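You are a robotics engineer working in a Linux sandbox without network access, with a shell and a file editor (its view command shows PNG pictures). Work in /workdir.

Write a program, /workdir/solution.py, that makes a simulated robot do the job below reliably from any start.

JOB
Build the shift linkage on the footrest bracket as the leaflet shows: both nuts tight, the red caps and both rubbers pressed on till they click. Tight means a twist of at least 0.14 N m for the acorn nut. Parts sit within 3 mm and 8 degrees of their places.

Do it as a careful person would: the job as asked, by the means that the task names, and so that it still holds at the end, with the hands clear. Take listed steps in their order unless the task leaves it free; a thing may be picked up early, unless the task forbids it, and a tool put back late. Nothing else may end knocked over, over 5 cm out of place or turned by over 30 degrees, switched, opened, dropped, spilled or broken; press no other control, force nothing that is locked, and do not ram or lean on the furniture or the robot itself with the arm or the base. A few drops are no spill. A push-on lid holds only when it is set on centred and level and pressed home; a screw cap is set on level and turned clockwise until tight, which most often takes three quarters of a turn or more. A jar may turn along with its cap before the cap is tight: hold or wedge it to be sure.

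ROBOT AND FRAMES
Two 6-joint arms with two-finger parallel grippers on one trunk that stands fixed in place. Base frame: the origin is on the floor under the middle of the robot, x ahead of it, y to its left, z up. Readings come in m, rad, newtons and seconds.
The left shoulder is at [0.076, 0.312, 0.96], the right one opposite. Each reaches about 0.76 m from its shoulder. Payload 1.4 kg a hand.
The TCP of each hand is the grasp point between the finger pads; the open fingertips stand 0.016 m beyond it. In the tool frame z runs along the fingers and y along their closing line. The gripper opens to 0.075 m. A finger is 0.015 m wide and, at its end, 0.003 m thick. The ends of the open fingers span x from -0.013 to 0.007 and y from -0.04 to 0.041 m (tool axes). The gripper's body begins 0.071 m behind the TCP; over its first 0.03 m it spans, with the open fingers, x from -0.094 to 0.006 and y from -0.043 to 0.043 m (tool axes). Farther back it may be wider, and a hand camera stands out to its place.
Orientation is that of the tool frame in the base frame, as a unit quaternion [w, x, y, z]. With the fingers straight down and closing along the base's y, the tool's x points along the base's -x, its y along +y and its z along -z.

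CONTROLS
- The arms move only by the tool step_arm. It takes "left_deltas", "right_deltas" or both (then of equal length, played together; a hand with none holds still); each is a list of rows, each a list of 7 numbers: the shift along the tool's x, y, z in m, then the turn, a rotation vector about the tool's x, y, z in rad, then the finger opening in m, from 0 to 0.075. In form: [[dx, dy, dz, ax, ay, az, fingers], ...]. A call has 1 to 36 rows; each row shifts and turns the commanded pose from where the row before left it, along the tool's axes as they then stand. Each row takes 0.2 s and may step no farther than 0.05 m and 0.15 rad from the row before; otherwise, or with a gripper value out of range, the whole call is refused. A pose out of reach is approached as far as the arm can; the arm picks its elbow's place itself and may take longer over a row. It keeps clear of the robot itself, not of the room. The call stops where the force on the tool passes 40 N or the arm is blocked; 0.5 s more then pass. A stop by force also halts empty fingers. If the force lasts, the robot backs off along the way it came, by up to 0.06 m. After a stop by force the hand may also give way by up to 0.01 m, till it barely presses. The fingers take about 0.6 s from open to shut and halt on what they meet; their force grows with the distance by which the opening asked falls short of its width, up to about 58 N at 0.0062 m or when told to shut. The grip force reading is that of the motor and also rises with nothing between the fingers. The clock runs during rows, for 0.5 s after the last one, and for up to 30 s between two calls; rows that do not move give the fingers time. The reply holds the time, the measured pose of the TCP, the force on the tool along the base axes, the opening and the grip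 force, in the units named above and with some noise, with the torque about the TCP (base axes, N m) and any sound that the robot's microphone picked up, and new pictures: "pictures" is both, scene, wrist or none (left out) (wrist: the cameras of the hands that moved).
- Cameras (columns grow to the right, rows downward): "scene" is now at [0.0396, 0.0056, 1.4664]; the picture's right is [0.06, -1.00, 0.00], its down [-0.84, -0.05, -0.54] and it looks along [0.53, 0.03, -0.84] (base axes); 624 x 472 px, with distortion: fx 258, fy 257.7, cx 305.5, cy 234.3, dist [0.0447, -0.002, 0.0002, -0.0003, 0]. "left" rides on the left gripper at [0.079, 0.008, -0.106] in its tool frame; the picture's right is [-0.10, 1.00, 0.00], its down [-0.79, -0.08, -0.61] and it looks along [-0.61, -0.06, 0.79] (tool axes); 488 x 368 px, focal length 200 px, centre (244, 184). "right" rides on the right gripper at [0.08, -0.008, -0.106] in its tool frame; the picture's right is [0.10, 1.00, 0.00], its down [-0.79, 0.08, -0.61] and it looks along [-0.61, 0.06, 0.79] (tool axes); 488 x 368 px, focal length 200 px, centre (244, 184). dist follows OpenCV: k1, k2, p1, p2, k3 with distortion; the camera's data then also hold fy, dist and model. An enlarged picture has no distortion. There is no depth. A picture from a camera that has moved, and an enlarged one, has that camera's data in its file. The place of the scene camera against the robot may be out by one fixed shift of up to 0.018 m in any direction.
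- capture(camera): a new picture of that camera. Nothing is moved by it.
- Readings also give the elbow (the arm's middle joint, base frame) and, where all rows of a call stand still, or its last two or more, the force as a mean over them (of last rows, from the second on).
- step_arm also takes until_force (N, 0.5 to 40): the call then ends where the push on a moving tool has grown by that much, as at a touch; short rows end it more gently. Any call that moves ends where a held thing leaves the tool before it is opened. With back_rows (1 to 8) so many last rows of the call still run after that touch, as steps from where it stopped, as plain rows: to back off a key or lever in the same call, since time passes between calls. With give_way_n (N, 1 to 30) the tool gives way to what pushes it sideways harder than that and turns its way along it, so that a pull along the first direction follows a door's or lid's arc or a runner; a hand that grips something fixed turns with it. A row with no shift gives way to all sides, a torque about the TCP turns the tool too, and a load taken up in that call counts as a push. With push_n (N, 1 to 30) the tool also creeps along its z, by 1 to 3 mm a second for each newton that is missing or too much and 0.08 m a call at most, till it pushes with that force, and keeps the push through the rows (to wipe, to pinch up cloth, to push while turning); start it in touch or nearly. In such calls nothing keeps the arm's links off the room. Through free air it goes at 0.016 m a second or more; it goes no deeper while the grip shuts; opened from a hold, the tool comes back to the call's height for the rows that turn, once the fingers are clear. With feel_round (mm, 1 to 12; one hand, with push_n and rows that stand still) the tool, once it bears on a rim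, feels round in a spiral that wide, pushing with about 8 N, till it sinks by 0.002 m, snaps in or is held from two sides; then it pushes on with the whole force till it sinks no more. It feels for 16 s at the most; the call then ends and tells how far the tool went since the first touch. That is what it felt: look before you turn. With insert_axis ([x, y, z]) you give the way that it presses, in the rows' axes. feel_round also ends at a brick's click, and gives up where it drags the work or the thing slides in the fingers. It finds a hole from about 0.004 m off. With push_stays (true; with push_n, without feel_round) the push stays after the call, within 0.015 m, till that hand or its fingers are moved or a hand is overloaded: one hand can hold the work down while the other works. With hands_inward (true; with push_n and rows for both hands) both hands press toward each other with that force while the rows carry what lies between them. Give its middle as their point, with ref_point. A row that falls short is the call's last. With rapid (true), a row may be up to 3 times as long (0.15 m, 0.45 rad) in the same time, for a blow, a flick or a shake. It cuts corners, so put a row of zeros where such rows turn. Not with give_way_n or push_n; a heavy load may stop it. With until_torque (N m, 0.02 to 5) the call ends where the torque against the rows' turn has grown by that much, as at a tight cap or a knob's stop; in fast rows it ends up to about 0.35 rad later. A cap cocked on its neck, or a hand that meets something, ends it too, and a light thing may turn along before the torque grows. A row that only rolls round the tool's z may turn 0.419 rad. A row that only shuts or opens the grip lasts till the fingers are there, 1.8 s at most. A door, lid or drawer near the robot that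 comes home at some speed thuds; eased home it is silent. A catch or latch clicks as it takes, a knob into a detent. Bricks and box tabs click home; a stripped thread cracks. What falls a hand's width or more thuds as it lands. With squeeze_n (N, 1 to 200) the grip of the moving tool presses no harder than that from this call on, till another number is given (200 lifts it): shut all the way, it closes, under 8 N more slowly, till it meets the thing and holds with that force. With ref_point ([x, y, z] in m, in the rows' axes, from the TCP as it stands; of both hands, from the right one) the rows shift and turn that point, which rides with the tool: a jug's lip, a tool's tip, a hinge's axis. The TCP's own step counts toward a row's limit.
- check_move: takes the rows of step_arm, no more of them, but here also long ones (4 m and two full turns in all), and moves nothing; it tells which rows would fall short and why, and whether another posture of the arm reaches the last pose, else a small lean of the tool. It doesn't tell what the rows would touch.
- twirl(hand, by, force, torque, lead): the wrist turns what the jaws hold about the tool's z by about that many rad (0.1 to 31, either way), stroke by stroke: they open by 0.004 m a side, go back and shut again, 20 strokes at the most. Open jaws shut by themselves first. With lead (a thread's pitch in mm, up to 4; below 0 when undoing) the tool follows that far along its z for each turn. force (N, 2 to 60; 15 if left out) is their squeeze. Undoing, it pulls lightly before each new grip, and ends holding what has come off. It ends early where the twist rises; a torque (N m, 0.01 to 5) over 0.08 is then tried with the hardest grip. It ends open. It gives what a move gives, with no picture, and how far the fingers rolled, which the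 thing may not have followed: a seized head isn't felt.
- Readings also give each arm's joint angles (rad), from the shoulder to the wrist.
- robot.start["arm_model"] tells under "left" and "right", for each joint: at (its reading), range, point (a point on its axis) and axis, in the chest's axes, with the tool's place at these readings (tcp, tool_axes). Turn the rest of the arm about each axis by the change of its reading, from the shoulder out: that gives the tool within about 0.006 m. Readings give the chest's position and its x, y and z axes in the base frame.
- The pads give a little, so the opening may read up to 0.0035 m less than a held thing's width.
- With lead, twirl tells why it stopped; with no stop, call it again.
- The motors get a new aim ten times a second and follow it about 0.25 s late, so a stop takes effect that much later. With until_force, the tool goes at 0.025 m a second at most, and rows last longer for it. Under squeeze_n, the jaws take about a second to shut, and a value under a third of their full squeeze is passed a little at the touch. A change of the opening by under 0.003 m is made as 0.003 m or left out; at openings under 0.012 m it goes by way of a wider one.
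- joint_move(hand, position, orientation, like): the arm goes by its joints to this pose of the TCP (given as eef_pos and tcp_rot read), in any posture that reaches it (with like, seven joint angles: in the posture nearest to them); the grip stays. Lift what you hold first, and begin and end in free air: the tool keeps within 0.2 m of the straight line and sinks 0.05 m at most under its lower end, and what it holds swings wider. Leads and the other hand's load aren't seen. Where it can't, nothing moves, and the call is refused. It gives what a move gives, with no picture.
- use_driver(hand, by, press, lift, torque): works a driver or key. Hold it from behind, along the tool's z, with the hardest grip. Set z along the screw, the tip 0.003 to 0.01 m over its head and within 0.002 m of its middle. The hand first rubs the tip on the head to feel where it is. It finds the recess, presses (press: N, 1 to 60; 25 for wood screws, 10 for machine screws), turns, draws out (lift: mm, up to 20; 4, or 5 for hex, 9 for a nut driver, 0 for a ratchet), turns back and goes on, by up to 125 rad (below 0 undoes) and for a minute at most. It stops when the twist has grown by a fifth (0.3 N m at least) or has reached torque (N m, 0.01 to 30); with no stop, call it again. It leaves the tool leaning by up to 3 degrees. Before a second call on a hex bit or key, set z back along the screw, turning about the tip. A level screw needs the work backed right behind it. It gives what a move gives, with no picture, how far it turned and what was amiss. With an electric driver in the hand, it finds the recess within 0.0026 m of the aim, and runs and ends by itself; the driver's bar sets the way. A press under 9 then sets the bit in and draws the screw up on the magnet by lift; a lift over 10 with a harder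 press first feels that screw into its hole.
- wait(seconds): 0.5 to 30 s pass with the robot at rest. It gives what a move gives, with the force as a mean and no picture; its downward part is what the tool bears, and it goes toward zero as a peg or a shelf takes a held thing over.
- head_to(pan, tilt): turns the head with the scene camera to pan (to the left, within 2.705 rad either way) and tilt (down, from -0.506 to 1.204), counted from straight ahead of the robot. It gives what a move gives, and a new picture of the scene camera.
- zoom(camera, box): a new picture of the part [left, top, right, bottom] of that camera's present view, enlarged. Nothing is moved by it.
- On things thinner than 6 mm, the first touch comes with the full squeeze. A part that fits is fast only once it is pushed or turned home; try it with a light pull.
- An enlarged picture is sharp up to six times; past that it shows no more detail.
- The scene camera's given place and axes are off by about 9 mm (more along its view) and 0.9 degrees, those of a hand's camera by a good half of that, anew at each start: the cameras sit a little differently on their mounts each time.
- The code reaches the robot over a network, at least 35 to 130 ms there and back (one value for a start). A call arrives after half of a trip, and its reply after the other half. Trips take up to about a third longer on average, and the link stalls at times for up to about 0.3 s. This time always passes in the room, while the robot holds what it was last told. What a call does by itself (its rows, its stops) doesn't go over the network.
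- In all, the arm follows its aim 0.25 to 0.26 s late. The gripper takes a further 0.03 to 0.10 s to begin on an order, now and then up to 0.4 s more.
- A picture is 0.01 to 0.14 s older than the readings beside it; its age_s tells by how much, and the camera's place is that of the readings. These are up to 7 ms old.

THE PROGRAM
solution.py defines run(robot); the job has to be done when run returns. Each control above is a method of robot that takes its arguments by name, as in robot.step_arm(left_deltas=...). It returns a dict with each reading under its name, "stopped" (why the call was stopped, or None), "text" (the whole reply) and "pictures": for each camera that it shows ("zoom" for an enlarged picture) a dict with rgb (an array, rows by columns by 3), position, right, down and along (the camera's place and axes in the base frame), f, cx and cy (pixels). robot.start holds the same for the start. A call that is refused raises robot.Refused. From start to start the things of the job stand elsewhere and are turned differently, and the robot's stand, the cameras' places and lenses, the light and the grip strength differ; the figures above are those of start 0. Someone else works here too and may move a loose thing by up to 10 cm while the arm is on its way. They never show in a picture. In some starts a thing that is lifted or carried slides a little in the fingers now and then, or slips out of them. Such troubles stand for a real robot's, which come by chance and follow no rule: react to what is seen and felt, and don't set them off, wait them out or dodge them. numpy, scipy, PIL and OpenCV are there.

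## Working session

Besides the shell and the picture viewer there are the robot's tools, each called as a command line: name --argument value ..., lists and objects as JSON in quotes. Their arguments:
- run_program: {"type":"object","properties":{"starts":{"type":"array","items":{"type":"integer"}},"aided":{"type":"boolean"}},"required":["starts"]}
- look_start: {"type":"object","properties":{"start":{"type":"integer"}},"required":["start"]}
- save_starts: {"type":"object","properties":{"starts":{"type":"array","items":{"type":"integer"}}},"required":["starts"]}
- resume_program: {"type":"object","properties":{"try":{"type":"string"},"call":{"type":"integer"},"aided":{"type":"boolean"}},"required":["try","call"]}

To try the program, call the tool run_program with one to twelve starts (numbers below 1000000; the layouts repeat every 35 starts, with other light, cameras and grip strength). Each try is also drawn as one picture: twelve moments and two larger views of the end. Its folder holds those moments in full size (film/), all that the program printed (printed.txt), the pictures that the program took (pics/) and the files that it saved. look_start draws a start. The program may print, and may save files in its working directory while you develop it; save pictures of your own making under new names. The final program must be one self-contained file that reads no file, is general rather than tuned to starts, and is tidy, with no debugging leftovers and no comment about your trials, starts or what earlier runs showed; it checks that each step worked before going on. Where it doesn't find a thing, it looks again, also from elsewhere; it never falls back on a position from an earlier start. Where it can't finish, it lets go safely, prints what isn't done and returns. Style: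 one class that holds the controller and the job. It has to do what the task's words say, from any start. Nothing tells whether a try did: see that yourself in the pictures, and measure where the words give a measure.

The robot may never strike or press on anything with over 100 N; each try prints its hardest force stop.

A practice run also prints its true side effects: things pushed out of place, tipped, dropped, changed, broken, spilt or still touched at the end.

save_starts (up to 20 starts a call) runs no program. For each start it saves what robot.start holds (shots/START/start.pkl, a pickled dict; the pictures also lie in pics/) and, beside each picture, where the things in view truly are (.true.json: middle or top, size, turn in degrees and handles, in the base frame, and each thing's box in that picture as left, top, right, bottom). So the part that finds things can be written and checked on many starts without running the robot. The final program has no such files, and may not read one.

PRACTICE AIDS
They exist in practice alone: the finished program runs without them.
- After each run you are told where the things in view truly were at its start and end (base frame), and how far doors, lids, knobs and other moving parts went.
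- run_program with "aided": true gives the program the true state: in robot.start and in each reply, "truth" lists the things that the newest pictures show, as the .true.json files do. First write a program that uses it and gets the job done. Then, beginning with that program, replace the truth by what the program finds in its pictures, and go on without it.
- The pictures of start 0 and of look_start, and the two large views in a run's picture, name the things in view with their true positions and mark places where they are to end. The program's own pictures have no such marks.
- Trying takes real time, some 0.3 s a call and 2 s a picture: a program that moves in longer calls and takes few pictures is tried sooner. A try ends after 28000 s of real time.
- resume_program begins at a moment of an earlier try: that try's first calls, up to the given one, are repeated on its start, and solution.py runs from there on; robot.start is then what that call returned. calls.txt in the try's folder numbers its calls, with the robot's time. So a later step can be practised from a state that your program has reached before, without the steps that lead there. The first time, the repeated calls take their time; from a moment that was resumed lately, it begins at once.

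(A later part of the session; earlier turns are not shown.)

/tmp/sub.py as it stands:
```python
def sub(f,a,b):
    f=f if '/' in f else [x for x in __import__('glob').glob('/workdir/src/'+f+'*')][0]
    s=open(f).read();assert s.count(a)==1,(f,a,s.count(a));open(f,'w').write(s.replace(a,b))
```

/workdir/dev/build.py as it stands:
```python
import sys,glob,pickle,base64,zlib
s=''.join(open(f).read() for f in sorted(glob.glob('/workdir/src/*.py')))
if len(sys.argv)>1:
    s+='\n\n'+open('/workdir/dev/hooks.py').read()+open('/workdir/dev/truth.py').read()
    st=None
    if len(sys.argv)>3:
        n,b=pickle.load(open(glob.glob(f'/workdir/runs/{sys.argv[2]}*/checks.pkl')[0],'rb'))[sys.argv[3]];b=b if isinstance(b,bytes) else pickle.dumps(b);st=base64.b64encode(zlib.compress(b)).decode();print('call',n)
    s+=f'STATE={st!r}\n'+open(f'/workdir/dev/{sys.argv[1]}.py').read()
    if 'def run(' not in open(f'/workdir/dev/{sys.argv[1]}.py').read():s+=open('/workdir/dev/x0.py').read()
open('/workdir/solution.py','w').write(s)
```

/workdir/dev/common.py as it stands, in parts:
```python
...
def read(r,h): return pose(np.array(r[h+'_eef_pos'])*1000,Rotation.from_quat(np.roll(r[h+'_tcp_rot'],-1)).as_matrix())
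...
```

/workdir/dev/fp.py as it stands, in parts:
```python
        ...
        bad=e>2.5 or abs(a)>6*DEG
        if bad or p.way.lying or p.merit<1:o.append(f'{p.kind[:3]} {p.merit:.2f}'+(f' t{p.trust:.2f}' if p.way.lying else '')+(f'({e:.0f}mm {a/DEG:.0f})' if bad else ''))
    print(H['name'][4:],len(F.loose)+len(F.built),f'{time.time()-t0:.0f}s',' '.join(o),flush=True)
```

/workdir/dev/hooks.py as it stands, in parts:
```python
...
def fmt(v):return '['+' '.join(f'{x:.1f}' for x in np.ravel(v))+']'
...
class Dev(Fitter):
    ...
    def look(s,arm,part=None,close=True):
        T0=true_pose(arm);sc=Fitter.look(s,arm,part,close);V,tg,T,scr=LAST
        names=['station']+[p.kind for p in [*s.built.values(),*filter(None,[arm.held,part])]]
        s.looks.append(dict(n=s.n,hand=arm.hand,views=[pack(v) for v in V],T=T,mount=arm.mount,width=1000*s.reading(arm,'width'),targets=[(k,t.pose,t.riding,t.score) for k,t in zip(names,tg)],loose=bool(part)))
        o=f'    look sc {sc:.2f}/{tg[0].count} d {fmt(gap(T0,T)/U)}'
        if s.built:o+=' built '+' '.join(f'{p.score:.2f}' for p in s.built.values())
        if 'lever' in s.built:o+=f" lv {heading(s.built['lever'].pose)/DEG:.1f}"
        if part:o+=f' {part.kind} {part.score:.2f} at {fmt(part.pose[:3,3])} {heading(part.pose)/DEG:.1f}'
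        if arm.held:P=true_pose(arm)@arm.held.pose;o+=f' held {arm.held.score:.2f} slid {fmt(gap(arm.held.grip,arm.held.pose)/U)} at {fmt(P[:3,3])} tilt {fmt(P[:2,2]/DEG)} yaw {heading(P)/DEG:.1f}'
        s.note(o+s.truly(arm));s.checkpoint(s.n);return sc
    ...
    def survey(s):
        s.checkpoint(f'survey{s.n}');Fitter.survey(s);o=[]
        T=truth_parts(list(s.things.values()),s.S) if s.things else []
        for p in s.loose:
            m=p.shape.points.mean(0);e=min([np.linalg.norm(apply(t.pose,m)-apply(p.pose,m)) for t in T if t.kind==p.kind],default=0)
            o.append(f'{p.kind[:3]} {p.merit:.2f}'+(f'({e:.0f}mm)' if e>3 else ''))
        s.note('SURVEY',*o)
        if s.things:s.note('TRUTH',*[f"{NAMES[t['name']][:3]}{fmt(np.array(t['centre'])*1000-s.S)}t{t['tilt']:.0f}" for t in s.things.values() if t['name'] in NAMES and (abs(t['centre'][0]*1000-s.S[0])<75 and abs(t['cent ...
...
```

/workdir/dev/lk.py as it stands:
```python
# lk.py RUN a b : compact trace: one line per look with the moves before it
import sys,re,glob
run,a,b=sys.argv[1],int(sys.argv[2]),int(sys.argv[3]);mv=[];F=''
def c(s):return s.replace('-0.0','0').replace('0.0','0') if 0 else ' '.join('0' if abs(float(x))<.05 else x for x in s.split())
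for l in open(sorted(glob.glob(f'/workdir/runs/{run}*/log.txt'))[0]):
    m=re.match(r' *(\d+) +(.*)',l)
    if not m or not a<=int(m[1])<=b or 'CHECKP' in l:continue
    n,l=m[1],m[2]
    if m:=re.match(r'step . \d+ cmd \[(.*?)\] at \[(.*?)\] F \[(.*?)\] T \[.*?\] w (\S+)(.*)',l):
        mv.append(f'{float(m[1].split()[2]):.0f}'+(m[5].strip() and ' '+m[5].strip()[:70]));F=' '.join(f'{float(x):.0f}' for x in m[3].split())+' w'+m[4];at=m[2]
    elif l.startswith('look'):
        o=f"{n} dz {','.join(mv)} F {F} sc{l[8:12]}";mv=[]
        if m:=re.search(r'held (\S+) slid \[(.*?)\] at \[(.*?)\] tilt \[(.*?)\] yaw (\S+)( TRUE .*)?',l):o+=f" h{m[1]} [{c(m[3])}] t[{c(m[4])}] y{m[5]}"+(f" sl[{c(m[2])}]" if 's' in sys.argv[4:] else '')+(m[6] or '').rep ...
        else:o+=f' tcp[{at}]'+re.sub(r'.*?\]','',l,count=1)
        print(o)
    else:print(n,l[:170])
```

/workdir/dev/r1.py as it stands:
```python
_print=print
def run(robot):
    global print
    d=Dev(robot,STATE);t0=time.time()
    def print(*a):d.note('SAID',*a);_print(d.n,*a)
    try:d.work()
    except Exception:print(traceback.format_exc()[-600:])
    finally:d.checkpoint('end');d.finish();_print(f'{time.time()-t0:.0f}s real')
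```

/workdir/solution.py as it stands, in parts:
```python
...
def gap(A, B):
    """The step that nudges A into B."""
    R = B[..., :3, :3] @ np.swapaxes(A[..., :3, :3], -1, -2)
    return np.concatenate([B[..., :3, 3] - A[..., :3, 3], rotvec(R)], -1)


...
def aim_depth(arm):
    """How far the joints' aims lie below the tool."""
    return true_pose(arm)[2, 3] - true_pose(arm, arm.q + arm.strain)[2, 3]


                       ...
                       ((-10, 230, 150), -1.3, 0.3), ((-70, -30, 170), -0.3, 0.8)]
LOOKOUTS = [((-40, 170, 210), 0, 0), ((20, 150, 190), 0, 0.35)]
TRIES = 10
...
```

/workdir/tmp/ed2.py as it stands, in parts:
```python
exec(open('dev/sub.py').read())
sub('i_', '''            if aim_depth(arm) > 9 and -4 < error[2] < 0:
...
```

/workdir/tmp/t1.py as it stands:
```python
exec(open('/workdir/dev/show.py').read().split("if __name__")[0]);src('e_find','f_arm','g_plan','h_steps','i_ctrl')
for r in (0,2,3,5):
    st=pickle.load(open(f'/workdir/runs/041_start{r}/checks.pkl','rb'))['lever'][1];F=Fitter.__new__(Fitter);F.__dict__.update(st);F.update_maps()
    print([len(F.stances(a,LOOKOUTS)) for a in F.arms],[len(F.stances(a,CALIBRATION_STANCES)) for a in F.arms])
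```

```bash
cd /workdir; grep -n "real" dev/hooks.py dev/r1.py | cut -c1-200; cat > tmp/ed3.py <<'E'
exec(open('dev/sub.py').read())
sub('dev/r1.py', "s real')", "s real {time.process_time():.0f}s cpu')")
sub('dev/hooks.py', "o.append(f'{p.kind[:3]} {p.merit:.2f}'+", "o.append(f'{p.kind[:3]} {p.merit:.2f}'+(f' t{p.trust:.2f}' if p.way.lying else '')+")
sub('dev/hooks.py', "o=f'    look sc {sc:.2f}/{tg[0].count} d {fmt(gap(T0,T)/U)}'", "o=f'    look sc {sc:.2f}/{tg[0].count} d {fmt(gap(T0,T)/U)} aim {aim_depth(arm):.1f}'")
sub('dev/lk.py', "mv=[];F=''", "mv=[];F=at=''")
sub('h_', '[((-40, 170, 210), 0, 0), ((20, 150, 190), 0, 0.35)]', '[((-60, 230, 170), 0, 0), ((30, 210, 170), 0, 0.35)]')
E
python3 tmp/ed3.py; OMP_NUM_THREADS=1 python3 tmp/t1.py; python3 dev/build.py r1; python3 -m py_compile solution.py
```

```text
dev/r1.py:8:    finally:d.checkpoint('end');d.finish();_print(f'{time.time()-t0:.0f}s real')
[2, 2] [5, 3]
[2, 2] [5, 3]
[2, 2] [5, 4]
[2, 2] [5, 3]
```

run_program --starts '[2,5,4,6,8,9,10,11]' --aided true

```text
start 2: the program ran to its end; ended at 1747 s after 1715 calls; force stops 0; side effects: none; picture: runs/042_start2/film.png
truly, at the start (base frame, m): pivot bushing middle [0.41, 0.48, 0.748], turned 34.0 degrees; shift lever middle [0.512, 0.371, 0.768], turned -105.0 degrees; thrust washer middle [0.39, 0.385, 0.759], turned -90.0 degrees; shift arm middle [0.46, -0.073, 0.76], turned -131.0 degrees; shift rod middle [0.585, 0.12, 0.764], turned -90.0 degrees; acorn nut middle [0.453, 0.299, 0.753], turned 12.0 degrees; acorn nut middle [0.562, -0.264, 0.749], turned 126.0 degrees; rod retaining cap middle [0.628, 0.307, 0.751], turned -15.0 degrees; rod retaining cap middle [0.561, -0.186, 0.751], turned -73.0 degrees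; small toe rubber middle [0.53, -0.089, 0.754], turned 40.0 degrees; large foot peg rubber middle [0.613, -0.129, 0.76], turned -2.0 degrees; lock spring middle [0.437, -0.41, 0.756], turned -90.0 degrees; adjuster nut middle [0.436, -0.33, 0.752], turned -90.0 degrees; release parts board middle [0.473, -0.4, 0.75], turned -90.0 degrees; outer release ramp middle [0.493, -0.455, 0.752], turned -90.0 degrees; inner release ramp middle [0.497, -0.356, 0.752], turned 65.0 degrees
truly, at the end (base frame, m): shift lever middle [0.475, 0.159, 0.798], turned -92.0 degrees; thrust washer middle [0.46, 0.17, 0.787], turned 13.0 degrees; shift arm middle [0.442, 0.03, 0.786], turned -90.0 degrees; shift rod middle [0.415, 0.101, 0.79], turned -90.0 degrees; acorn nut middle [0.461, 0.17, 0.798], turned -116.0 degrees; acorn nut middle [0.46, 0.03, 0.798], turned -98.0 degrees; rod retaining cap middle [0.415, 0.171, 0.802], turned 8.0 degrees; rod retaining cap middle [0.415, 0.03, 0.801], turned -155.0 degrees; small toe rubber middle [0.534, 0.137, 0.806], turned 159.0 degrees; large foot peg rubber middle [0.486, 0.23, 0.814], turned 104.0 degrees; washer rest middle [0.39, 0.385, 0.751], turned -90.0 degrees; lock spring middle [0.437, -0.41, 0.756], turned -90.0 degrees; outer release ramp middle [0.493, -0.455, 0.752], turned -90.0 degrees; adjuster nut middle [0.436, -0.33, 0.752], turned -90.0 degrees; release parts board middle [0.473, -0.4, 0.75], turned -90.0 degrees; inner release ramp middle [0.497, -0.356, 0.752], turned 65.0 degrees
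600 shaft nut: the right arm finds no free way
687 shaft nut: the right arm finds no free way
744 shaft nut: the right arm finds no free way
1176 lever's cap: the cap is not where it was seen
1715 The shift linkage is built.
2941s real 293s cpu

start 5: the program ran to its end; ended at 1715 s after 1633 calls; force stops 0; side effects: none; picture: runs/042_start5/film.png
truly, at the start (base frame, m): pivot bushing middle [0.409, 0.476, 0.748], turned 2.0 degrees; shift lever middle [0.462, 0.371, 0.768], turned -105.0 degrees; thrust washer middle [0.34, 0.385, 0.759], turned -90.0 degrees; shift arm middle [0.333, -0.084, 0.76], turned 102.0 degrees; shift rod middle [0.535, 0.12, 0.764], turned -90.0 degrees; acorn nut middle [0.4, 0.32, 0.753], turned -90.0 degrees; acorn nut middle [0.55, -0.111, 0.753], turned -20.0 degrees; rod retaining cap middle [0.571, 0.356, 0.751], turned 1.0 degrees; rod retaining cap middle [0.322, -0.17, 0.751], turned -105.0 degrees; small toe rubber middle [0.47, -0.054, 0.754], turned -82.0 degrees; large foot peg rubber middle [0.557, -0.242, 0.756], turned 90.0 degrees; washer rest middle [0.34, 0.385, 0.751], turned -90.0 degrees; footrest bracket middle [0.415, 0.13, 0.797], turned -90.0 degrees; adjuster nut middle [0.386, -0.33, 0.752], turned -90.0 degrees; blue job tray middle [0.44, 0.13, 0.746], turned -90.0 degrees; inner release ramp middle [0.447, -0.356, 0.752], turned 65.0 degrees
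truly, at the end (base frame, m): shift lever middle [0.424, 0.16, 0.798], turned -93.0 degrees; thrust washer middle [0.41, 0.171, 0.787], turned -145.0 degrees; shift arm middle [0.391, 0.031, 0.786], turned -92.0 degrees; shift rod middle [0.365, 0.102, 0.79], turned -90.0 degrees; acorn nut middle [0.41, 0.17, 0.798], turned -96.0 degrees; acorn nut middle [0.41, 0.03, 0.798], turned -11.0 degrees; rod retaining cap middle [0.365, 0.172, 0.802], turned -1.0 degrees; rod retaining cap middle [0.365, 0.032, 0.801], turned -1.0 degrees; small toe rubber middle [0.484, 0.137, 0.806], turned -162.0 degrees; large foot peg rubber middle [0.435, 0.23, 0.814], turned 102.0 degrees; washer rest middle [0.34, 0.385, 0.751], turned -90.0 degrees; lock spring middle [0.387, -0.41, 0.756], turned -90.0 degrees; outer release ramp middle [0.443, -0.455, 0.752], turned -90.0 degrees; release parts board middle [0.423, -0.4, 0.75], turned -90.0 degrees; adjuster nut middle [0.386, -0.33, 0.752], turned -90.0 degrees; inner release ramp middle [0.447, -0.356, 0.752], turned 65.0 degrees
1633 The shift linkage is built.
2962s real 298s cpu

start 4: the program ran to its end; ended at 1646 s after 1481 calls; force stops 0; side effects: none; picture: runs/042_start4/film.png
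truly, at the start (base frame, m): pivot bushing middle [0.412, 0.253, 0.752], turned -70.0 degrees; shift lever middle [0.576, 0.347, 0.768], turned -98.0 degrees; thrust washer middle [0.44, 0.335, 0.759], turned -90.0 degrees; shift arm middle [0.534, -0.153, 0.76], turned 113.0 degrees; shift rod middle [0.635, 0.07, 0.764], turned -90.0 degrees; acorn nut middle [0.541, 0.251, 0.753], turned 63.0 degrees; acorn nut middle [0.398, -0.266, 0.749], turned -85.0 degrees; rod retaining cap middle [0.554, -0.238, 0.751], turned -89.0 degrees; small toe rubber middle [0.413, -0.139, 0.754], turned -178.0 degrees; large foot peg rubber middle [0.609, -0.21, 0.76], turned 83.0 degrees; washer rest middle [0.44, 0.335, 0.751], turned -90.0 degrees; lock spring middle [0.487, -0.46, 0.756], turned -90.0 degrees; adjuster nut middle [0.486, -0.38, 0.752], turned -90.0 degrees; release parts board middle [0.523, -0.45, 0.75], turned -90.0 degrees; outer release ramp middle [0.543, -0.505, 0.752], turned -90.0 degrees; inner release ramp middle [0.547, -0.406, 0.752], turned 65.0 degrees
truly, at the end (base frame, m): shift lever middle [0.525, 0.11, 0.798], turned -90.0 degrees; shift arm middle [0.492, -0.02, 0.786], turned -90.0 degrees; shift rod middle [0.465, 0.05, 0.789], turned -90.0 degrees; acorn nut middle [0.51, 0.12, 0.798], turned -54.0 degrees; acorn nut middle [0.51, -0.02, 0.798], turned -96.0 degrees; rod retaining cap middle [0.699, 0.328, 0.747], turned 139.0 degrees; rod retaining cap middle [0.554, -0.238, 0.751], turned -89.0 degrees; small toe rubber middle [0.413, -0.139, 0.754], turned -178.0 degrees; large foot peg rubber middle [0.609, -0.21, 0.76], turned 83.0 degrees; lock spring middle [0.487, -0.46, 0.756], turned -90.0 degrees; washer rest middle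 [0.44, 0.334, 0.751], turned -91.0 degrees; adjuster nut middle [0.486, -0.38, 0.752], turned -90.0 degrees; release parts board middle [0.523, -0.45, 0.75], turned -90.0 degrees; outer release ramp middle [0.543, -0.505, 0.752], turned -90.0 degrees; inner release ramp middle [0.547, -0.406, 0.752], turned 65.0 degrees
152 lever: the lever is not where it was seen
171 lever: the lever is not where it was seen
300 washer: the fingers did not shut on the washer
1312 lever's cap: the cap is not where it was seen
1338 lever's cap: the cap is not where it was seen
1357 lever's cap: the cap is not where it was seen
1373 lever's cap: the cap is not where it was seen
1398 lever's cap: the cap is not where it was seen
1414 lever's cap: the cap is not where it was seen
1430 lever's cap: the cap is not where it was seen
1448 lever's cap: the cap is not where it was seen
1464 lever's cap: the cap is not where it was seen
1480 lever's cap: the cap is not where it was seen
1480 the lever's cap is given up
1481 Not done: lever's cap, shift arm's cap, peg rubber, toe rubber
2586s real 234s cpu

start 6: the program ran to its end; ended at 1228 s after 1072 calls; force stops 0; side effects: none; picture: runs/042_start6/film.png
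truly, at the start (base frame, m): pivot bushing middle [0.444, 0.342, 0.752], turned -16.0 degrees; shift lever middle [0.562, 0.271, 0.768], turned -105.0 degrees; thrust washer middle [0.44, 0.285, 0.759], turned -90.0 degrees; shift arm middle [0.483, -0.159, 0.76], turned 1.0 degrees; shift rod middle [0.635, 0.02, 0.764], turned -90.0 degrees; acorn nut middle [0.475, 0.192, 0.753], turned 123.0 degrees; acorn nut middle [0.461, -0.317, 0.749], turned -27.0 degrees; rod retaining cap middle [0.704, 0.196, 0.747], turned -164.0 degrees; rod retaining cap middle [0.515, -0.343, 0.747], turned -32.0 degrees; small toe rubber middle [0.663, -0.154, 0.754], turned 122.0 degrees; large foot peg rubber middle [0.645, -0.252, 0.76], turned -30.0 degrees; washer rest middle [0.44, 0.285, 0.751], turned -90.0 degrees; adjuster nut middle [0.486, -0.43, 0.752], turned -90.0 degrees; footrest bracket middle [0.515, 0.03, 0.797], turned -90.0 degrees; blue job tray middle [0.54, 0.03, 0.746], turned -90.0 degrees; inner release ramp middle [0.547, -0.456, 0.752], turned 65.0 degrees
truly, at the end (base frame, m): shift lever middle [0.524, 0.06, 0.798], turned -90.0 degrees; thrust washer middle [0.51, 0.07, 0.787], turned 102.0 degrees; shift arm middle [0.491, -0.069, 0.786], turned -90.0 degrees; shift rod middle [0.635, 0.02, 0.764], turned -90.0 degrees; acorn nut middle [0.51, 0.07, 0.798], turned 36.0 degrees; acorn nut middle [0.51, -0.07, 0.798], turned 79.0 degrees; rod retaining cap middle [0.704, 0.196, 0.747], turned -164.0 degrees; rod retaining cap middle [0.515, -0.343, 0.747], turned -32.0 degrees; small toe rubber middle [0.663, -0.154, 0.754], turned 122.0 degrees; large foot peg rubber middle [0.645, -0.252, 0.76], turned -31.0 degrees; lock spring middle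 [0.487, -0.51, 0.756], turned -90.0 degrees; adjuster nut middle [0.486, -0.43, 0.752], turned -90.0 degrees; release parts board middle [0.523, -0.5, 0.75], turned -90.0 degrees; washer rest middle [0.44, 0.285, 0.751], turned -90.0 degrees; outer release ramp middle [0.543, -0.555, 0.752], turned -90.0 degrees; inner release ramp middle [0.547, -0.456, 0.752], turned 65.0 degrees
639 shaft nut: the fingers did not shut on the nut
689 shaft nut: the right arm cannot reach that far
1015 shaft nut: the nut has slipped out of the fingers
1024 shaft nut: no grip brings the nut to its place
1032 shaft nut: no grip brings the nut to its place
1040 shaft nut: no grip brings the nut to its place
1048 shaft nut: no grip brings the nut to its place
1056 shaft nut: no grip brings the nut to its place
1064 shaft nut: no grip brings the nut to its place
1072 shaft nut: no grip brings the nut to its place
1072 the shaft nut is given up
1072 Not done: shaft nut, rod, lever's cap, shift arm's cap, peg rubber, toe rubber
1968s real 179s cpu

start 8: the program ran to its end; ended at 1935 s after 1831 calls; force stops 0; side effects: none; picture: runs/042_start8/film.png
truly, at the start (base frame, m): pivot bushing middle [0.44, 0.27, 0.752], turned -90.0 degrees; shift lever middle [0.545, 0.379, 0.768], turned -53.0 degrees; thrust washer middle [0.44, 0.335, 0.759], turned -90.0 degrees; shift arm middle [0.432, -0.132, 0.76], turned 124.0 degrees; shift rod middle [0.635, 0.07, 0.764], turned -90.0 degrees; acorn nut middle [0.541, -0.194, 0.753], turned 120.0 degrees; rod retaining cap middle [0.64, 0.25, 0.751], turned -90.0 degrees; rod retaining cap middle [0.444, -0.266, 0.747], turned -89.0 degrees; small toe rubber middle [0.542, -0.136, 0.754], turned 93.0 degrees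; large foot peg rubber middle [0.533, -0.303, 0.756], turned 107.0 degrees; footrest bracket middle [0.515, 0.08, 0.797], turned -90.0 degrees; lock spring middle [0.487, -0.46, 0.756], turned -90.0 degrees; blue job tray middle [0.54, 0.08, 0.746], turned -90.0 degrees; adjuster nut middle [0.486, -0.38, 0.752], turned -90.0 degrees; washer rest middle [0.44, 0.335, 0.751], turned -90.0 degrees; release parts board middle [0.523, -0.45, 0.75], turned -90.0 degrees
truly, at the end (base frame, m): shift lever middle [0.524, 0.107, 0.798], turned -101.0 degrees; thrust washer middle [0.511, 0.12, 0.787], turned 70.0 degrees; shift arm middle [0.492, -0.02, 0.786], turned -91.0 degrees; shift rod middle [0.46, 0.05, 0.79], turned -86.0 degrees; acorn nut middle [0.511, 0.12, 0.798], turned 180.0 degrees; acorn nut middle [0.511, -0.02, 0.798], turned 142.0 degrees; rod retaining cap middle [0.467, 0.128, 0.802], turned -101.0 degrees; rod retaining cap middle [0.465, -0.02, 0.801], turned -45.0 degrees; small toe rubber middle [0.579, 0.075, 0.806], turned -178.0 degrees; large foot peg rubber middle [0.536, 0.18, 0.814], turned 69.0 degrees; lock spring middle [0.487, -0.46, 0.756], turned -90.0 degrees; washer rest middle [0.441, 0.335, 0.751], turned -90.0 degrees; adjuster nut middle [0.486, -0.38, 0.752], turned -90.0 degrees; release parts board middle [0.523, -0.45, 0.75], turned -90.0 degrees; outer release ramp middle [0.543, -0.505, 0.752], turned -90.0 degrees; inner release ramp middle [0.547, -0.406, 0.752], turned 65.0 degrees
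1342 peg rubber: the robot refused: row 1 steps farther than a row can; nothing moved
1347 peg rubber: the peg rubber has slipped out of the fingers
1428 peg rubber: it has not clicked
1480 peg rubber: the peg rubber lies the other way round
1831 The shift linkage is built.
3284s real 342s cpu

start 9: the program ran to its end; ended at 375 s after 391 calls; force stops 0; side effects: none; picture: runs/042_start9/film.png
truly, at the start (base frame, m): pivot bushing middle [0.433, 0.198, 0.752], turned 26.0 degrees; shift lever middle [0.578, 0.293, 0.768], turned -138.0 degrees; thrust washer middle [0.44, 0.285, 0.759], turned -90.0 degrees; shift arm middle [0.501, -0.169, 0.76], turned -98.0 degrees; shift rod middle [0.635, 0.02, 0.764], turned -90.0 degrees; acorn nut middle [0.564, 0.192, 0.753], turned 114.0 degrees; acorn nut middle [0.661, -0.251, 0.753], turned 68.0 degrees; rod retaining cap middle [0.702, 0.225, 0.747], turned -159.0 degrees; rod retaining cap middle [0.401, -0.309, 0.747], turned -136.0 degrees; small toe rubber middle [0.636, -0.153, 0.754], turned -173.0 degrees; large foot peg rubber middle [0.474, -0.343, 0.756], turned 106.0 degrees; washer rest middle [0.44, 0.285, 0.751], turned -90.0 degrees; adjuster nut middle [0.486, -0.43, 0.752], turned -90.0 degrees; footrest bracket middle [0.515, 0.03, 0.797], turned -90.0 degrees; blue job tray middle [0.54, 0.03, 0.746], turned -90.0 degrees; inner release ramp middle [0.547, -0.456, 0.752], turned 65.0 degrees
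truly, at the end (base frame, m): shift lever middle [0.525, 0.059, 0.798], turned -90.0 degrees; thrust washer middle [0.51, 0.07, 0.788], turned 151.0 degrees; shift arm middle [0.519, -0.152, 0.757], turned -16.0 degrees; shift rod middle [0.635, 0.02, 0.764], turned -90.0 degrees; acorn nut middle [0.564, 0.192, 0.753], turned 114.0 degrees; acorn nut middle [0.661, -0.251, 0.753], turned 68.0 degrees; rod retaining cap middle [0.702, 0.225, 0.747], turned -159.0 degrees; rod retaining cap middle [0.401, -0.309, 0.747], turned -136.0 degrees; small toe rubber middle [0.636, -0.153, 0.754], turned -173.0 degrees; large foot peg rubber middle [0.474, -0.343, 0.756], turned 106.0 degrees; lock spring middle [0.487, -0.51, 0.756], turned -90.0 degrees; adjuster nut middle [0.486, -0.43, 0.752], turned -90.0 degrees; washer rest middle [0.44, 0.285, 0.751], turned -90.0 degrees; release parts board middle [0.523, -0.5, 0.75], turned -90.0 degrees; outer release ramp middle [0.543, -0.555, 0.752], turned -90.0 degrees; inner release ramp middle [0.547, -0.456, 0.752], turned 65.0 degrees
310 shift arm: the arm has slipped out of the fingers
326 shift arm: the arm is not where it was seen
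335 shift arm: no grip brings the arm to its place
343 shift arm: no grip brings the arm to its place
351 shift arm: no grip brings the arm to its place
359 shift arm: no grip brings the arm to its place
367 shift arm: no grip brings the arm to its place
375 shift arm: no grip brings the arm to its place
383 shift arm: no grip brings the arm to its place
391 shift arm: no grip brings the arm to its place
391 the shift arm is given up
391 Not done: shift arm, pivot nut, shaft nut, rod, lever's cap, shift arm's cap, peg rubber, toe rubber
613s real 106s cpu

start 10: the program ran to its end; ended at 1558 s after 1454 calls; force stops 0; side effects: none; picture: runs/042_start10/film.png
truly, at the start (base frame, m): pivot bushing middle [0.496, 0.425, 0.748], turned 123.0 degrees; shift lever middle [0.512, 0.321, 0.768], turned -105.0 degrees; thrust washer middle [0.39, 0.335, 0.759], turned -90.0 degrees; shift arm middle [0.384, -0.112, 0.76], turned -98.0 degrees; shift rod middle [0.585, 0.07, 0.764], turned -90.0 degrees; acorn nut middle [0.426, 0.243, 0.753], turned -101.0 degrees; acorn nut middle [0.423, -0.316, 0.749], turned 74.0 degrees; rod retaining cap middle [0.614, 0.332, 0.751], turned 25.0 degrees; rod retaining cap middle [0.432, -0.166, 0.751], turned -95.0 degrees; small toe rubber middle [0.513, -0.151, 0.754], turned 126.0 degrees; large foot peg rubber middle [0.568, -0.188, 0.76], turned -177.0 degrees; footrest bracket middle [0.465, 0.08, 0.797], turned -90.0 degrees; washer rest middle [0.39, 0.335, 0.751], turned -90.0 degrees; blue job tray middle [0.49, 0.08, 0.746], turned -90.0 degrees; lock spring middle [0.437, -0.46, 0.756], turned -90.0 degrees; adjuster nut middle [0.436, -0.38, 0.752], turned -90.0 degrees
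truly, at the end (base frame, m): shift lever middle [0.474, 0.11, 0.798], turned -90.0 degrees; thrust washer middle [0.459, 0.121, 0.787], turned 142.0 degrees; shift arm middle [0.441, -0.019, 0.786], turned -91.0 degrees; shift rod middle [0.415, 0.051, 0.79], turned -90.0 degrees; acorn nut middle [0.46, 0.12, 0.798], turned -129.0 degrees; acorn nut middle [0.459, -0.02, 0.798], turned -49.0 degrees; rod retaining cap middle [0.415, -0.019, 0.801], turned 28.0 degrees; rod retaining cap middle [0.414, 0.121, 0.802], turned -51.0 degrees; small toe rubber middle [0.534, 0.09, 0.806], turned 180.0 degrees; large foot peg rubber middle [0.485, 0.18, 0.814], turned 106.0 degrees; lock spring middle [0.437, -0.46, 0.756], turned -90.0 degrees; washer rest middle [0.39, 0.335, 0.751], turned -90.0 degrees; adjuster nut middle [0.436, -0.38, 0.752], turned -90.0 degrees; release parts board middle [0.473, -0.45, 0.75], turned -90.0 degrees; outer release ramp middle [0.493, -0.505, 0.752], turned -90.0 degrees; inner release ramp middle [0.497, -0.406, 0.752], turned 65.0 degrees
1162 peg rubber: the peg rubber is not where it was seen
1454 The shift linkage is built.
2540s real 263s cpu

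start 11: the program ran to its end; ended at 1743 s after 1650 calls; force stops 0; side effects: none; picture: runs/042_start11/film.png
truly, at the start (base frame, m): pivot bushing middle [0.531, 0.378, 0.752], turned -177.0 degrees; shift lever middle [0.505, 0.477, 0.768], turned 104.0 degrees; thrust washer middle [0.39, 0.435, 0.759], turned -90.0 degrees; shift arm middle [0.477, -0.061, 0.76], turned -50.0 degrees; shift rod middle [0.585, 0.17, 0.764], turned -90.0 degrees; acorn nut middle [0.473, 0.348, 0.753], turned -172.0 degrees; acorn nut middle [0.595, -0.071, 0.753], turned -51.0 degrees; rod retaining cap middle [0.617, 0.405, 0.751], turned 38.0 degrees; rod retaining cap middle [0.614, -0.116, 0.751], turned 135.0 degrees; small toe rubber middle [0.583, 0.008, 0.754], turned 87.0 degrees; large foot peg rubber middle [0.412, -0.214, 0.756], turned 102.0 degrees; lock spring middle [0.437, -0.36, 0.756], turned -90.0 degrees; washer rest middle [0.39, 0.435, 0.751], turned -90.0 degrees; adjuster nut middle [0.436, -0.28, 0.752], turned -90.0 degrees; outer release ramp middle [0.493, -0.405, 0.752], turned -90.0 degrees; release parts board middle [0.473, -0.35, 0.75], turned -90.0 degrees
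truly, at the end (base frame, m): shift lever middle [0.475, 0.21, 0.798], turned -91.0 degrees; thrust washer middle [0.46, 0.22, 0.787], turned 14.0 degrees; shift arm middle [0.441, 0.081, 0.786], turned -91.0 degrees; shift rod middle [0.415, 0.151, 0.79], turned -90.0 degrees; acorn nut middle [0.46, 0.22, 0.798], turned 82.0 degrees; acorn nut middle [0.46, 0.08, 0.798], turned -30.0 degrees; rod retaining cap middle [0.415, 0.221, 0.802], turned 19.0 degrees; rod retaining cap middle [0.415, 0.081, 0.801], turned 120.0 degrees; small toe rubber middle [0.535, 0.188, 0.806], turned 171.0 degrees; large foot peg rubber middle [0.485, 0.28, 0.814], turned 137.0 degrees; washer rest middle [0.39, 0.435, 0.751], turned -90.0 degrees; lock spring middle [0.437, -0.36, 0.756], turned -90.0 degrees; outer release ramp middle [0.493, -0.405, 0.752], turned -90.0 degrees; release parts board middle [0.473, -0.35, 0.75], turned -90.0 degrees; adjuster nut middle [0.436, -0.28, 0.752], turned -90.0 degrees; inner release ramp middle [0.497, -0.306, 0.752], turned 65.0 degrees
192 lever: the lever has slipped out of the fingers
1650 The shift linkage is built.
2892s real 290s cpu
```

```bash
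cd /workdir; du -sh runs/042*| tail -1; python3 dev/st.py 042 2>&1 | awk '/^042/||/taps [2-9]|taps [0-9][0-9]|:/ {print}' | grep -v "lever .* taps 2 \|arm .* taps 2 \|rod .* taps 2 " | cut -c1-140; grep -h "SURVEY" runs/042_start4/log.txt | tail -12 | cut -c1-120
```

```text
158M	runs/042_start9
042_start10
 1155 peg ru r d from  105,-312 pick   0 place   0 taps 0  peg rubber: the peg rubber is not where it was see
042_start11
  171 lever  l d from   50, 189 pick  20 place   1 taps 0  lever: the lever has slipped out of the fingers
  437 nut    l d from    8, 168 pick  35 place 200 taps 2 far  0.6 side -0.0 z -0.1 
 1039 cap    l d from  153, 226 pick  49 place  81 taps 2 far  1.9 side -0.8 z -0.9 
042_start2
  569 nut    r d from   97,-394 pick  31 place   0 taps 0  shaft nut: the right arm finds no free way
  642 nut    r d from  101,-397 pick  45 place   0 taps 0  shaft nut: the right arm finds no free way
  725 nut    r d from  106,-400 pick  19 place   0 taps 0  shaft nut: the right arm finds no free way
 1169 cap    l d from  164, 178 pick   0 place   0 taps 0  lever's cap: the cap is not where it was seen
 1185 cap    l d from  146, 116 pick  29 place  78 taps 2 far  0.7 side  0.0 z  0.4 
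042_start4
  145 lever  l d from   48, 279 pick   0 place   0 taps 0  lever: the lever is not where it was seen
  161 lever  l d from   23, 218 pick   0 place   0 taps 0  lever: the lever is not where it was seen
  282 washer l d from  -75, 256 pick   0 place   0 taps 0  washer: the fingers did not shut on the washer
  800 nut    r d from -116,-348 pick  27 place 239 taps 2 far -1.2 side -0.3 z  1.3 
 1075 rod    l d from  120, -10 pick  40 place 155 taps 3 far -0.2 side  0.2 z  1.7 
 1279 cap    l d from  185, 249 pick   0 place   0 taps 0  lever's cap: the cap is not where it was seen
 1321 cap    l d from  184, 249 pick   0 place   0 taps 0  lever's cap: the cap is not where it was seen
 1347 cap    l d from  184, 249 pick   0 place   0 taps 0  lever's cap: the cap is not where it was seen
 1366 cap    l d from  184, 249 pick   0 place   0 taps 0  lever's cap: the cap is not where it was seen
 1382 cap    l d from  184, 249 pick   0 place   0 taps 0  lever's cap: the cap is not where it was seen
 1407 cap    l d from  184, 249 pick   0 place   0 taps 0  lever's cap: the cap is not where it was seen
 1423 cap    l d from  184, 249 pick   0 place   0 taps 0  lever's cap: the cap is not where it was seen
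 1439 cap    l d from  184, 249 pick   0 place   0 taps 0  lever's cap: the cap is not where it was seen
 1457 cap    l d from  184, 249 pick   0 place   0 taps 0  lever's cap: the cap is not where it was seen
 1473 cap    l d from  184, 249 pick   0 place   0 taps 0  lever's cap: the cap is not where it was seen
042_start5
 1194 peg ru r d from  -92,-314 pick  24 place  94 taps 2 far  0.3 side -2.3 z -0.4 
 1404 toe ru r d from  -74,-288 pick  21 place 158 taps 4 far  0.1 side  1.1 z  0.2 
042_start6
  587 nut    r d from  -54,-349 pick   0 place   0 taps 0  shaft nut: the fingers did not shut on the nut
  648 nut    r d from  -55,-354 pick  34 place   7 taps 0 far -1.5 side -0.5 z  2.5 shaft nut: the right arm cannot reach that far
  720 nut    r d from  -52,-354 pick  39 place 256 taps 3 far -1.9 side -0.1 z  2.5 shaft nut: the nut has slipped out of the fingers
042_start8
  672 nut    r d from   26,-275 pick  30 place 218 taps 2 far -0.3 side  0.0 z  0.9 
 1247 peg ru r d from  -25,-397 pick  26 place  69 taps 1 far  0.6 side -5.1 z -0.1 peg rubber: the robot refused: row 1 steps farther
 1475 peg ru l r from   90,  23 pick   0 place   0 taps 0  peg rubber: the peg rubber lies the other way roun
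042_start9
  288 arm    r d from    4,-202 pick  21 place   1 taps 0  shift arm: the arm has slipped out of the fingers
  319 arm    r d from   25,-180 pick   0 place   0 taps 0  shift arm: the arm is not where it was seen
 800 SURVEY rod 1.08 cap 1.82 cap 1.41 peg 1.53 t0.34 toe 1.68 t0.28 nut 1.60
1075 SURVEY rod 1.07 cap 1.82 cap 1.37 peg 1.53 t0.34 toe 1.67 t0.28
1279 SURVEY cap 1.87 cap 1.38 peg 1.55 t0.34 toe 1.70 t0.30
1321 SURVEY cap 1.85 peg 1.55 t0.34 toe 1.69 t0.25 cap 1.40
1347 SURVEY cap 1.85 peg 1.55 t0.35 toe 1.68 t0.22 cap 1.40
1366 SURVEY cap 1.85 peg 1.55 t0.35 toe 1.69 t0.23 cap 1.39
1382 SURVEY cap 1.85 peg 1.55 t0.36 toe 1.69 t0.24 cap 1.40
1407 SURVEY cap 1.87 peg 1.55 t0.35 toe 1.68 t0.24 cap 1.39
1423 SURVEY cap 1.85 peg 1.55 t0.34 toe 1.69 t0.26 cap 1.40
1439 SURVEY cap 1.85 peg 1.55 t0.35 toe 1.69 t0.26 cap 1.40
1457 SURVEY cap 1.85 peg 1.55 t0.35 toe 1.69 t0.26 cap 1.40
1473 SURVEY cap 1.86 peg 1.55 t0.35 toe 1.69 t0.26 cap 1.39
```

View /workdir/runs/042_start8/film.png

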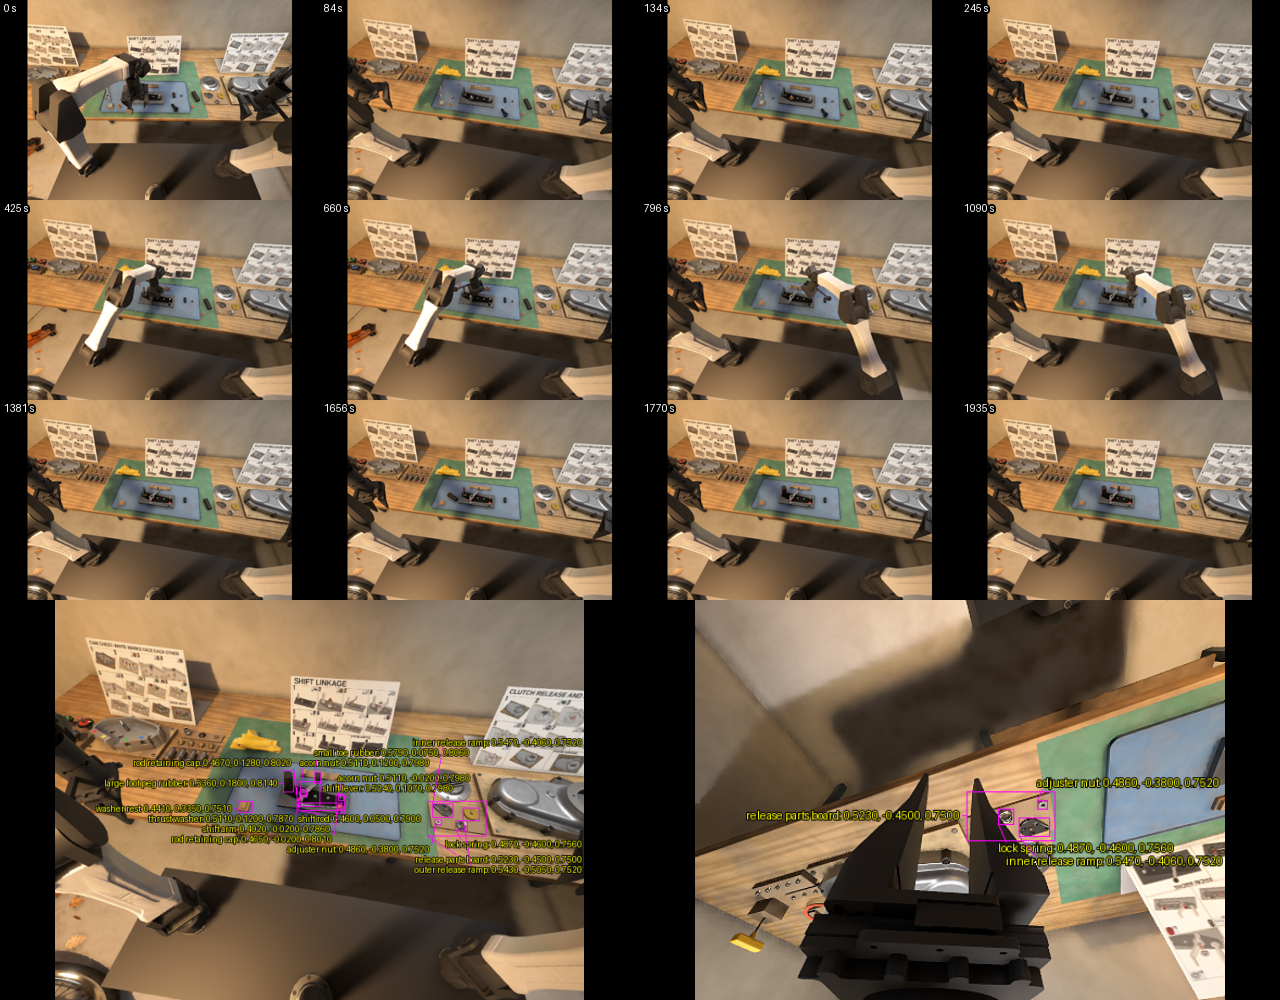

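```bash
cd /workdir; grep -n "STEP rod\|BUILT rod\|TRUTH" runs/042_start8/log.txt | sed -n '7,11p' | cut -c1-250; a=$(grep "PLACE rod" runs/042_start8/log.txt | awk '{print $1}'); python3 dev/lk.py 042_start8 $a $((a+90)) | cut -c1-170
```

```text
302: 415 TRUTH bus[-5.0 40.0 35.0]t3 lev[11.0 29.0 54.0]t4 was[-5.0 40.0 44.0]t4 arm[-24.0 -100.0 42.0]t0
530: 672 TRUTH lev[9.0 29.0 54.0]t1 was[-5.0 41.0 43.0]t0 arm[-23.0 -99.0 42.0]t0 nut[-5.0 40.0 54.0]t0
747: 920 STEP rod cpu 146 sim 1122
751: 929 TRUTH lev[9.0 29.0 54.0]t1 was[-5.0 41.0 43.0]t0 arm[-23.0 -100.0 42.0]t0 nut[-5.0 40.0 54.0]t0 nut[-5.0 -100.0 54.0]t0
839:1039 BUILT rod 0.50 [-0.6 0.0 0.0 0.0 -0.0 0.2] True
975 dz  F  sc0.80 h0.72 [108.9 -1.9 14.6] t[2.5 -0.4] y-2.0 T [108 -4 22] t3 y-1
975 PLACE rod
978 dz 62 F 0 -0 1 w6.0/45 sc0.81 h0.70 [-47.7 -29.0 88.1] t[0.2 0.7] y-0.5 T [-48 -31 94] t0 y1
985 dz -23,0,2,2,3 F 0 -2 -2 w6.0/45 sc0.88 h0.70 [-50.9 -24.8 64.3] t[0.4 2.1] y-0.5 T [-51 -27 70] t2 y1
990 dz 0,0,0 F -0 -1 -1 w6.0/45 sc0.86 h0.69 [-49.7 -25.1 64.8] t[0 2.5] y-0.3 T [-50 -27 71] t2 y1
993 dz -3 F 0 -1 -1 w6.0/45 sc0.87 h0.68 [-50.8 -24.2 62.8] t[0 2.5] y-0.3 T [-51 -26 69] t2 y1
996 dz -3 F 0 -0 0 w6.0/44 sc0.87 h0.65 [-48.8 -24.9 63.6] t[-0.5 2.8] y-0.0 T [-49 -27 69] t2 y1
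999 dz -3 F -0 0 1 w6.0/45 sc0.87 h0.67 [-49.4 -24.7 62.3] t[-0.2 2.8] y-0.1 T [-50 -27 68] t2 y1
1002 dz -5 F -0 2 1 w6.0/45 sc0.84 h0.66 [-50.9 -23.9 58.9] t[0.2 2.4] y0.0 T [-51 -25 65] t2 y1
1005 dz -2 F -1 1 1 w6.0/44 sc0.87 h0.66 [-50.5 -22.8 58.0] t[0.2 2.0] y-0.0 T [-51 -25 64] t1 y1
1008 dz -5 F 1 -2 1 w6.0/45 sc0.87 h0.57 [-50.5 -22.6 57.6] t[0.2 2.1] y-0.1 T [-51 -24 64] t1 y1
1008 TAP 4 True
1016 dz 0,3,2,1,-0,1 F -1 1 -1 w6.0/44 sc0.85 h0.67 [-49.1 -29.1 57.4] t[0.1 2.5] y-0.1 T [-50 -31 64] t1 y2
1019 dz -3 F 0 -0 1 w6.0/44 sc0.85 h0.67 [-49.1 -29.1 57.3] t[0 2.5] y-0.1 T [-50 -31 64] t1 y2
1022 dz -3 F -1 0 1 w6.0/45 sc0.86 h0.66 [-49.3 -29.2 56.7] t[0 2.4] y0.0 T [-50 -31 63] t1 y2
1025 dz -5 F -2 1 2 w6.0/45 sc0.85 h0.58 [-50.4 -28.2 55.2] t[-0.1 2.3] y-0.0 T [-51 -30 62] t0 y2
1028 dz -5 F 1 0 2 w6.0/44 sc0.82 h0.64 [-50.6 -28.1 54.3] t[0.1 2.0] y-0.3 T [-51 -30 61] t1 y2
1031 dz -5 F 0 1 2 w6.0/45 sc0.77 h0.54 [-52.1 -27.4 51.1] t[0.6 1.9] y-0.3 T [-53 -30 59] t2 y3
1031 TAP 4 True
1034 dz -5 F -1 2 1 w5.7/44 sc0.79 h0.54 [-53.8 -27.6 41.6] t[1.4 1.8] y0.4 T [-56 -30 51] t4 y5
1039 dz 5,0,35 F 1 -0 -1 w15.9/0 sc0.69 tcp[-76.0 -64.4 87.8] aim -4.6 built 0.00 0.69 0.00 0.61 0.00 0.62 0.50 lv -7.0
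1039 BUILT rod 0.50 [-0.6 0.0 0.0 0.0 -0.0 0.2] True
1039 STEP lever's cap cpu 163 sim 1210
1048 SURVEY cap 1.83 cap 1.82 peg 1.61 t0.50 toe 1.56 t0.38
1048 TRUTH lev[9.0 29.0 54.0]t0 was[-5.0 41.0 43.0]t0 arm[-23.0 -100.0 42.0]t0 rod[-56.0 -30.0 46.0]t0 nut[-5.0 40.0 54.0]t0 nut[-5.0 -100.0 54.0]t0
1048 PICK cap left cost 0.27 direct from [126.0 170.6 -0.3] z [5.0 0.0 -8.7] x [-8.7 0.0 -5.0] place z [5.0 -0.6 -8.7] x [-8.6 1.1 -5.0] open 29.9
1051 dz 195,-64 F -1 0 -0 w29.7/0 sc0.83 tcp[120.6 176.1 69.8] aim 0.0 built 0.00 0.00 0.00 0.00 0.00 0.00 0.00 lv -7.0 cap 0.98 at [126.0 169.8 -0.3] 0.0
1054 dz -19 F 0 0 -0 w29.7/0 sc0.82 tcp[124.0 168.8 52.9] aim 2.5 built 0.00 0.00 0.00 0.00 0.00 0.00 0.00 lv -7.0 cap 0.99 at [126.2 169.9 -0.3] 0.0
1057 dz -22 F -1 1 0 w29.7/0 sc0.75 tcp[122.9 168.9 30.4] aim 2.4 built 0.00 0.00 0.00 0.00 0.00 0.00 0.00 lv -7.0 cap 0.93 at [126.4 169.8 -0.2] 0.0
1065 dz -10,-0,-1,1,1,1 F -2 0 0 w29.7/0 sc0.71 tcp[122.0 169.8 19.3] aim -0.9 built 0.00 0.00 0.00 0.00 0.00 0.00 0.00 lv -7.0 cap 0.85 at [126.5 170.9 -0.1] 0.0
```

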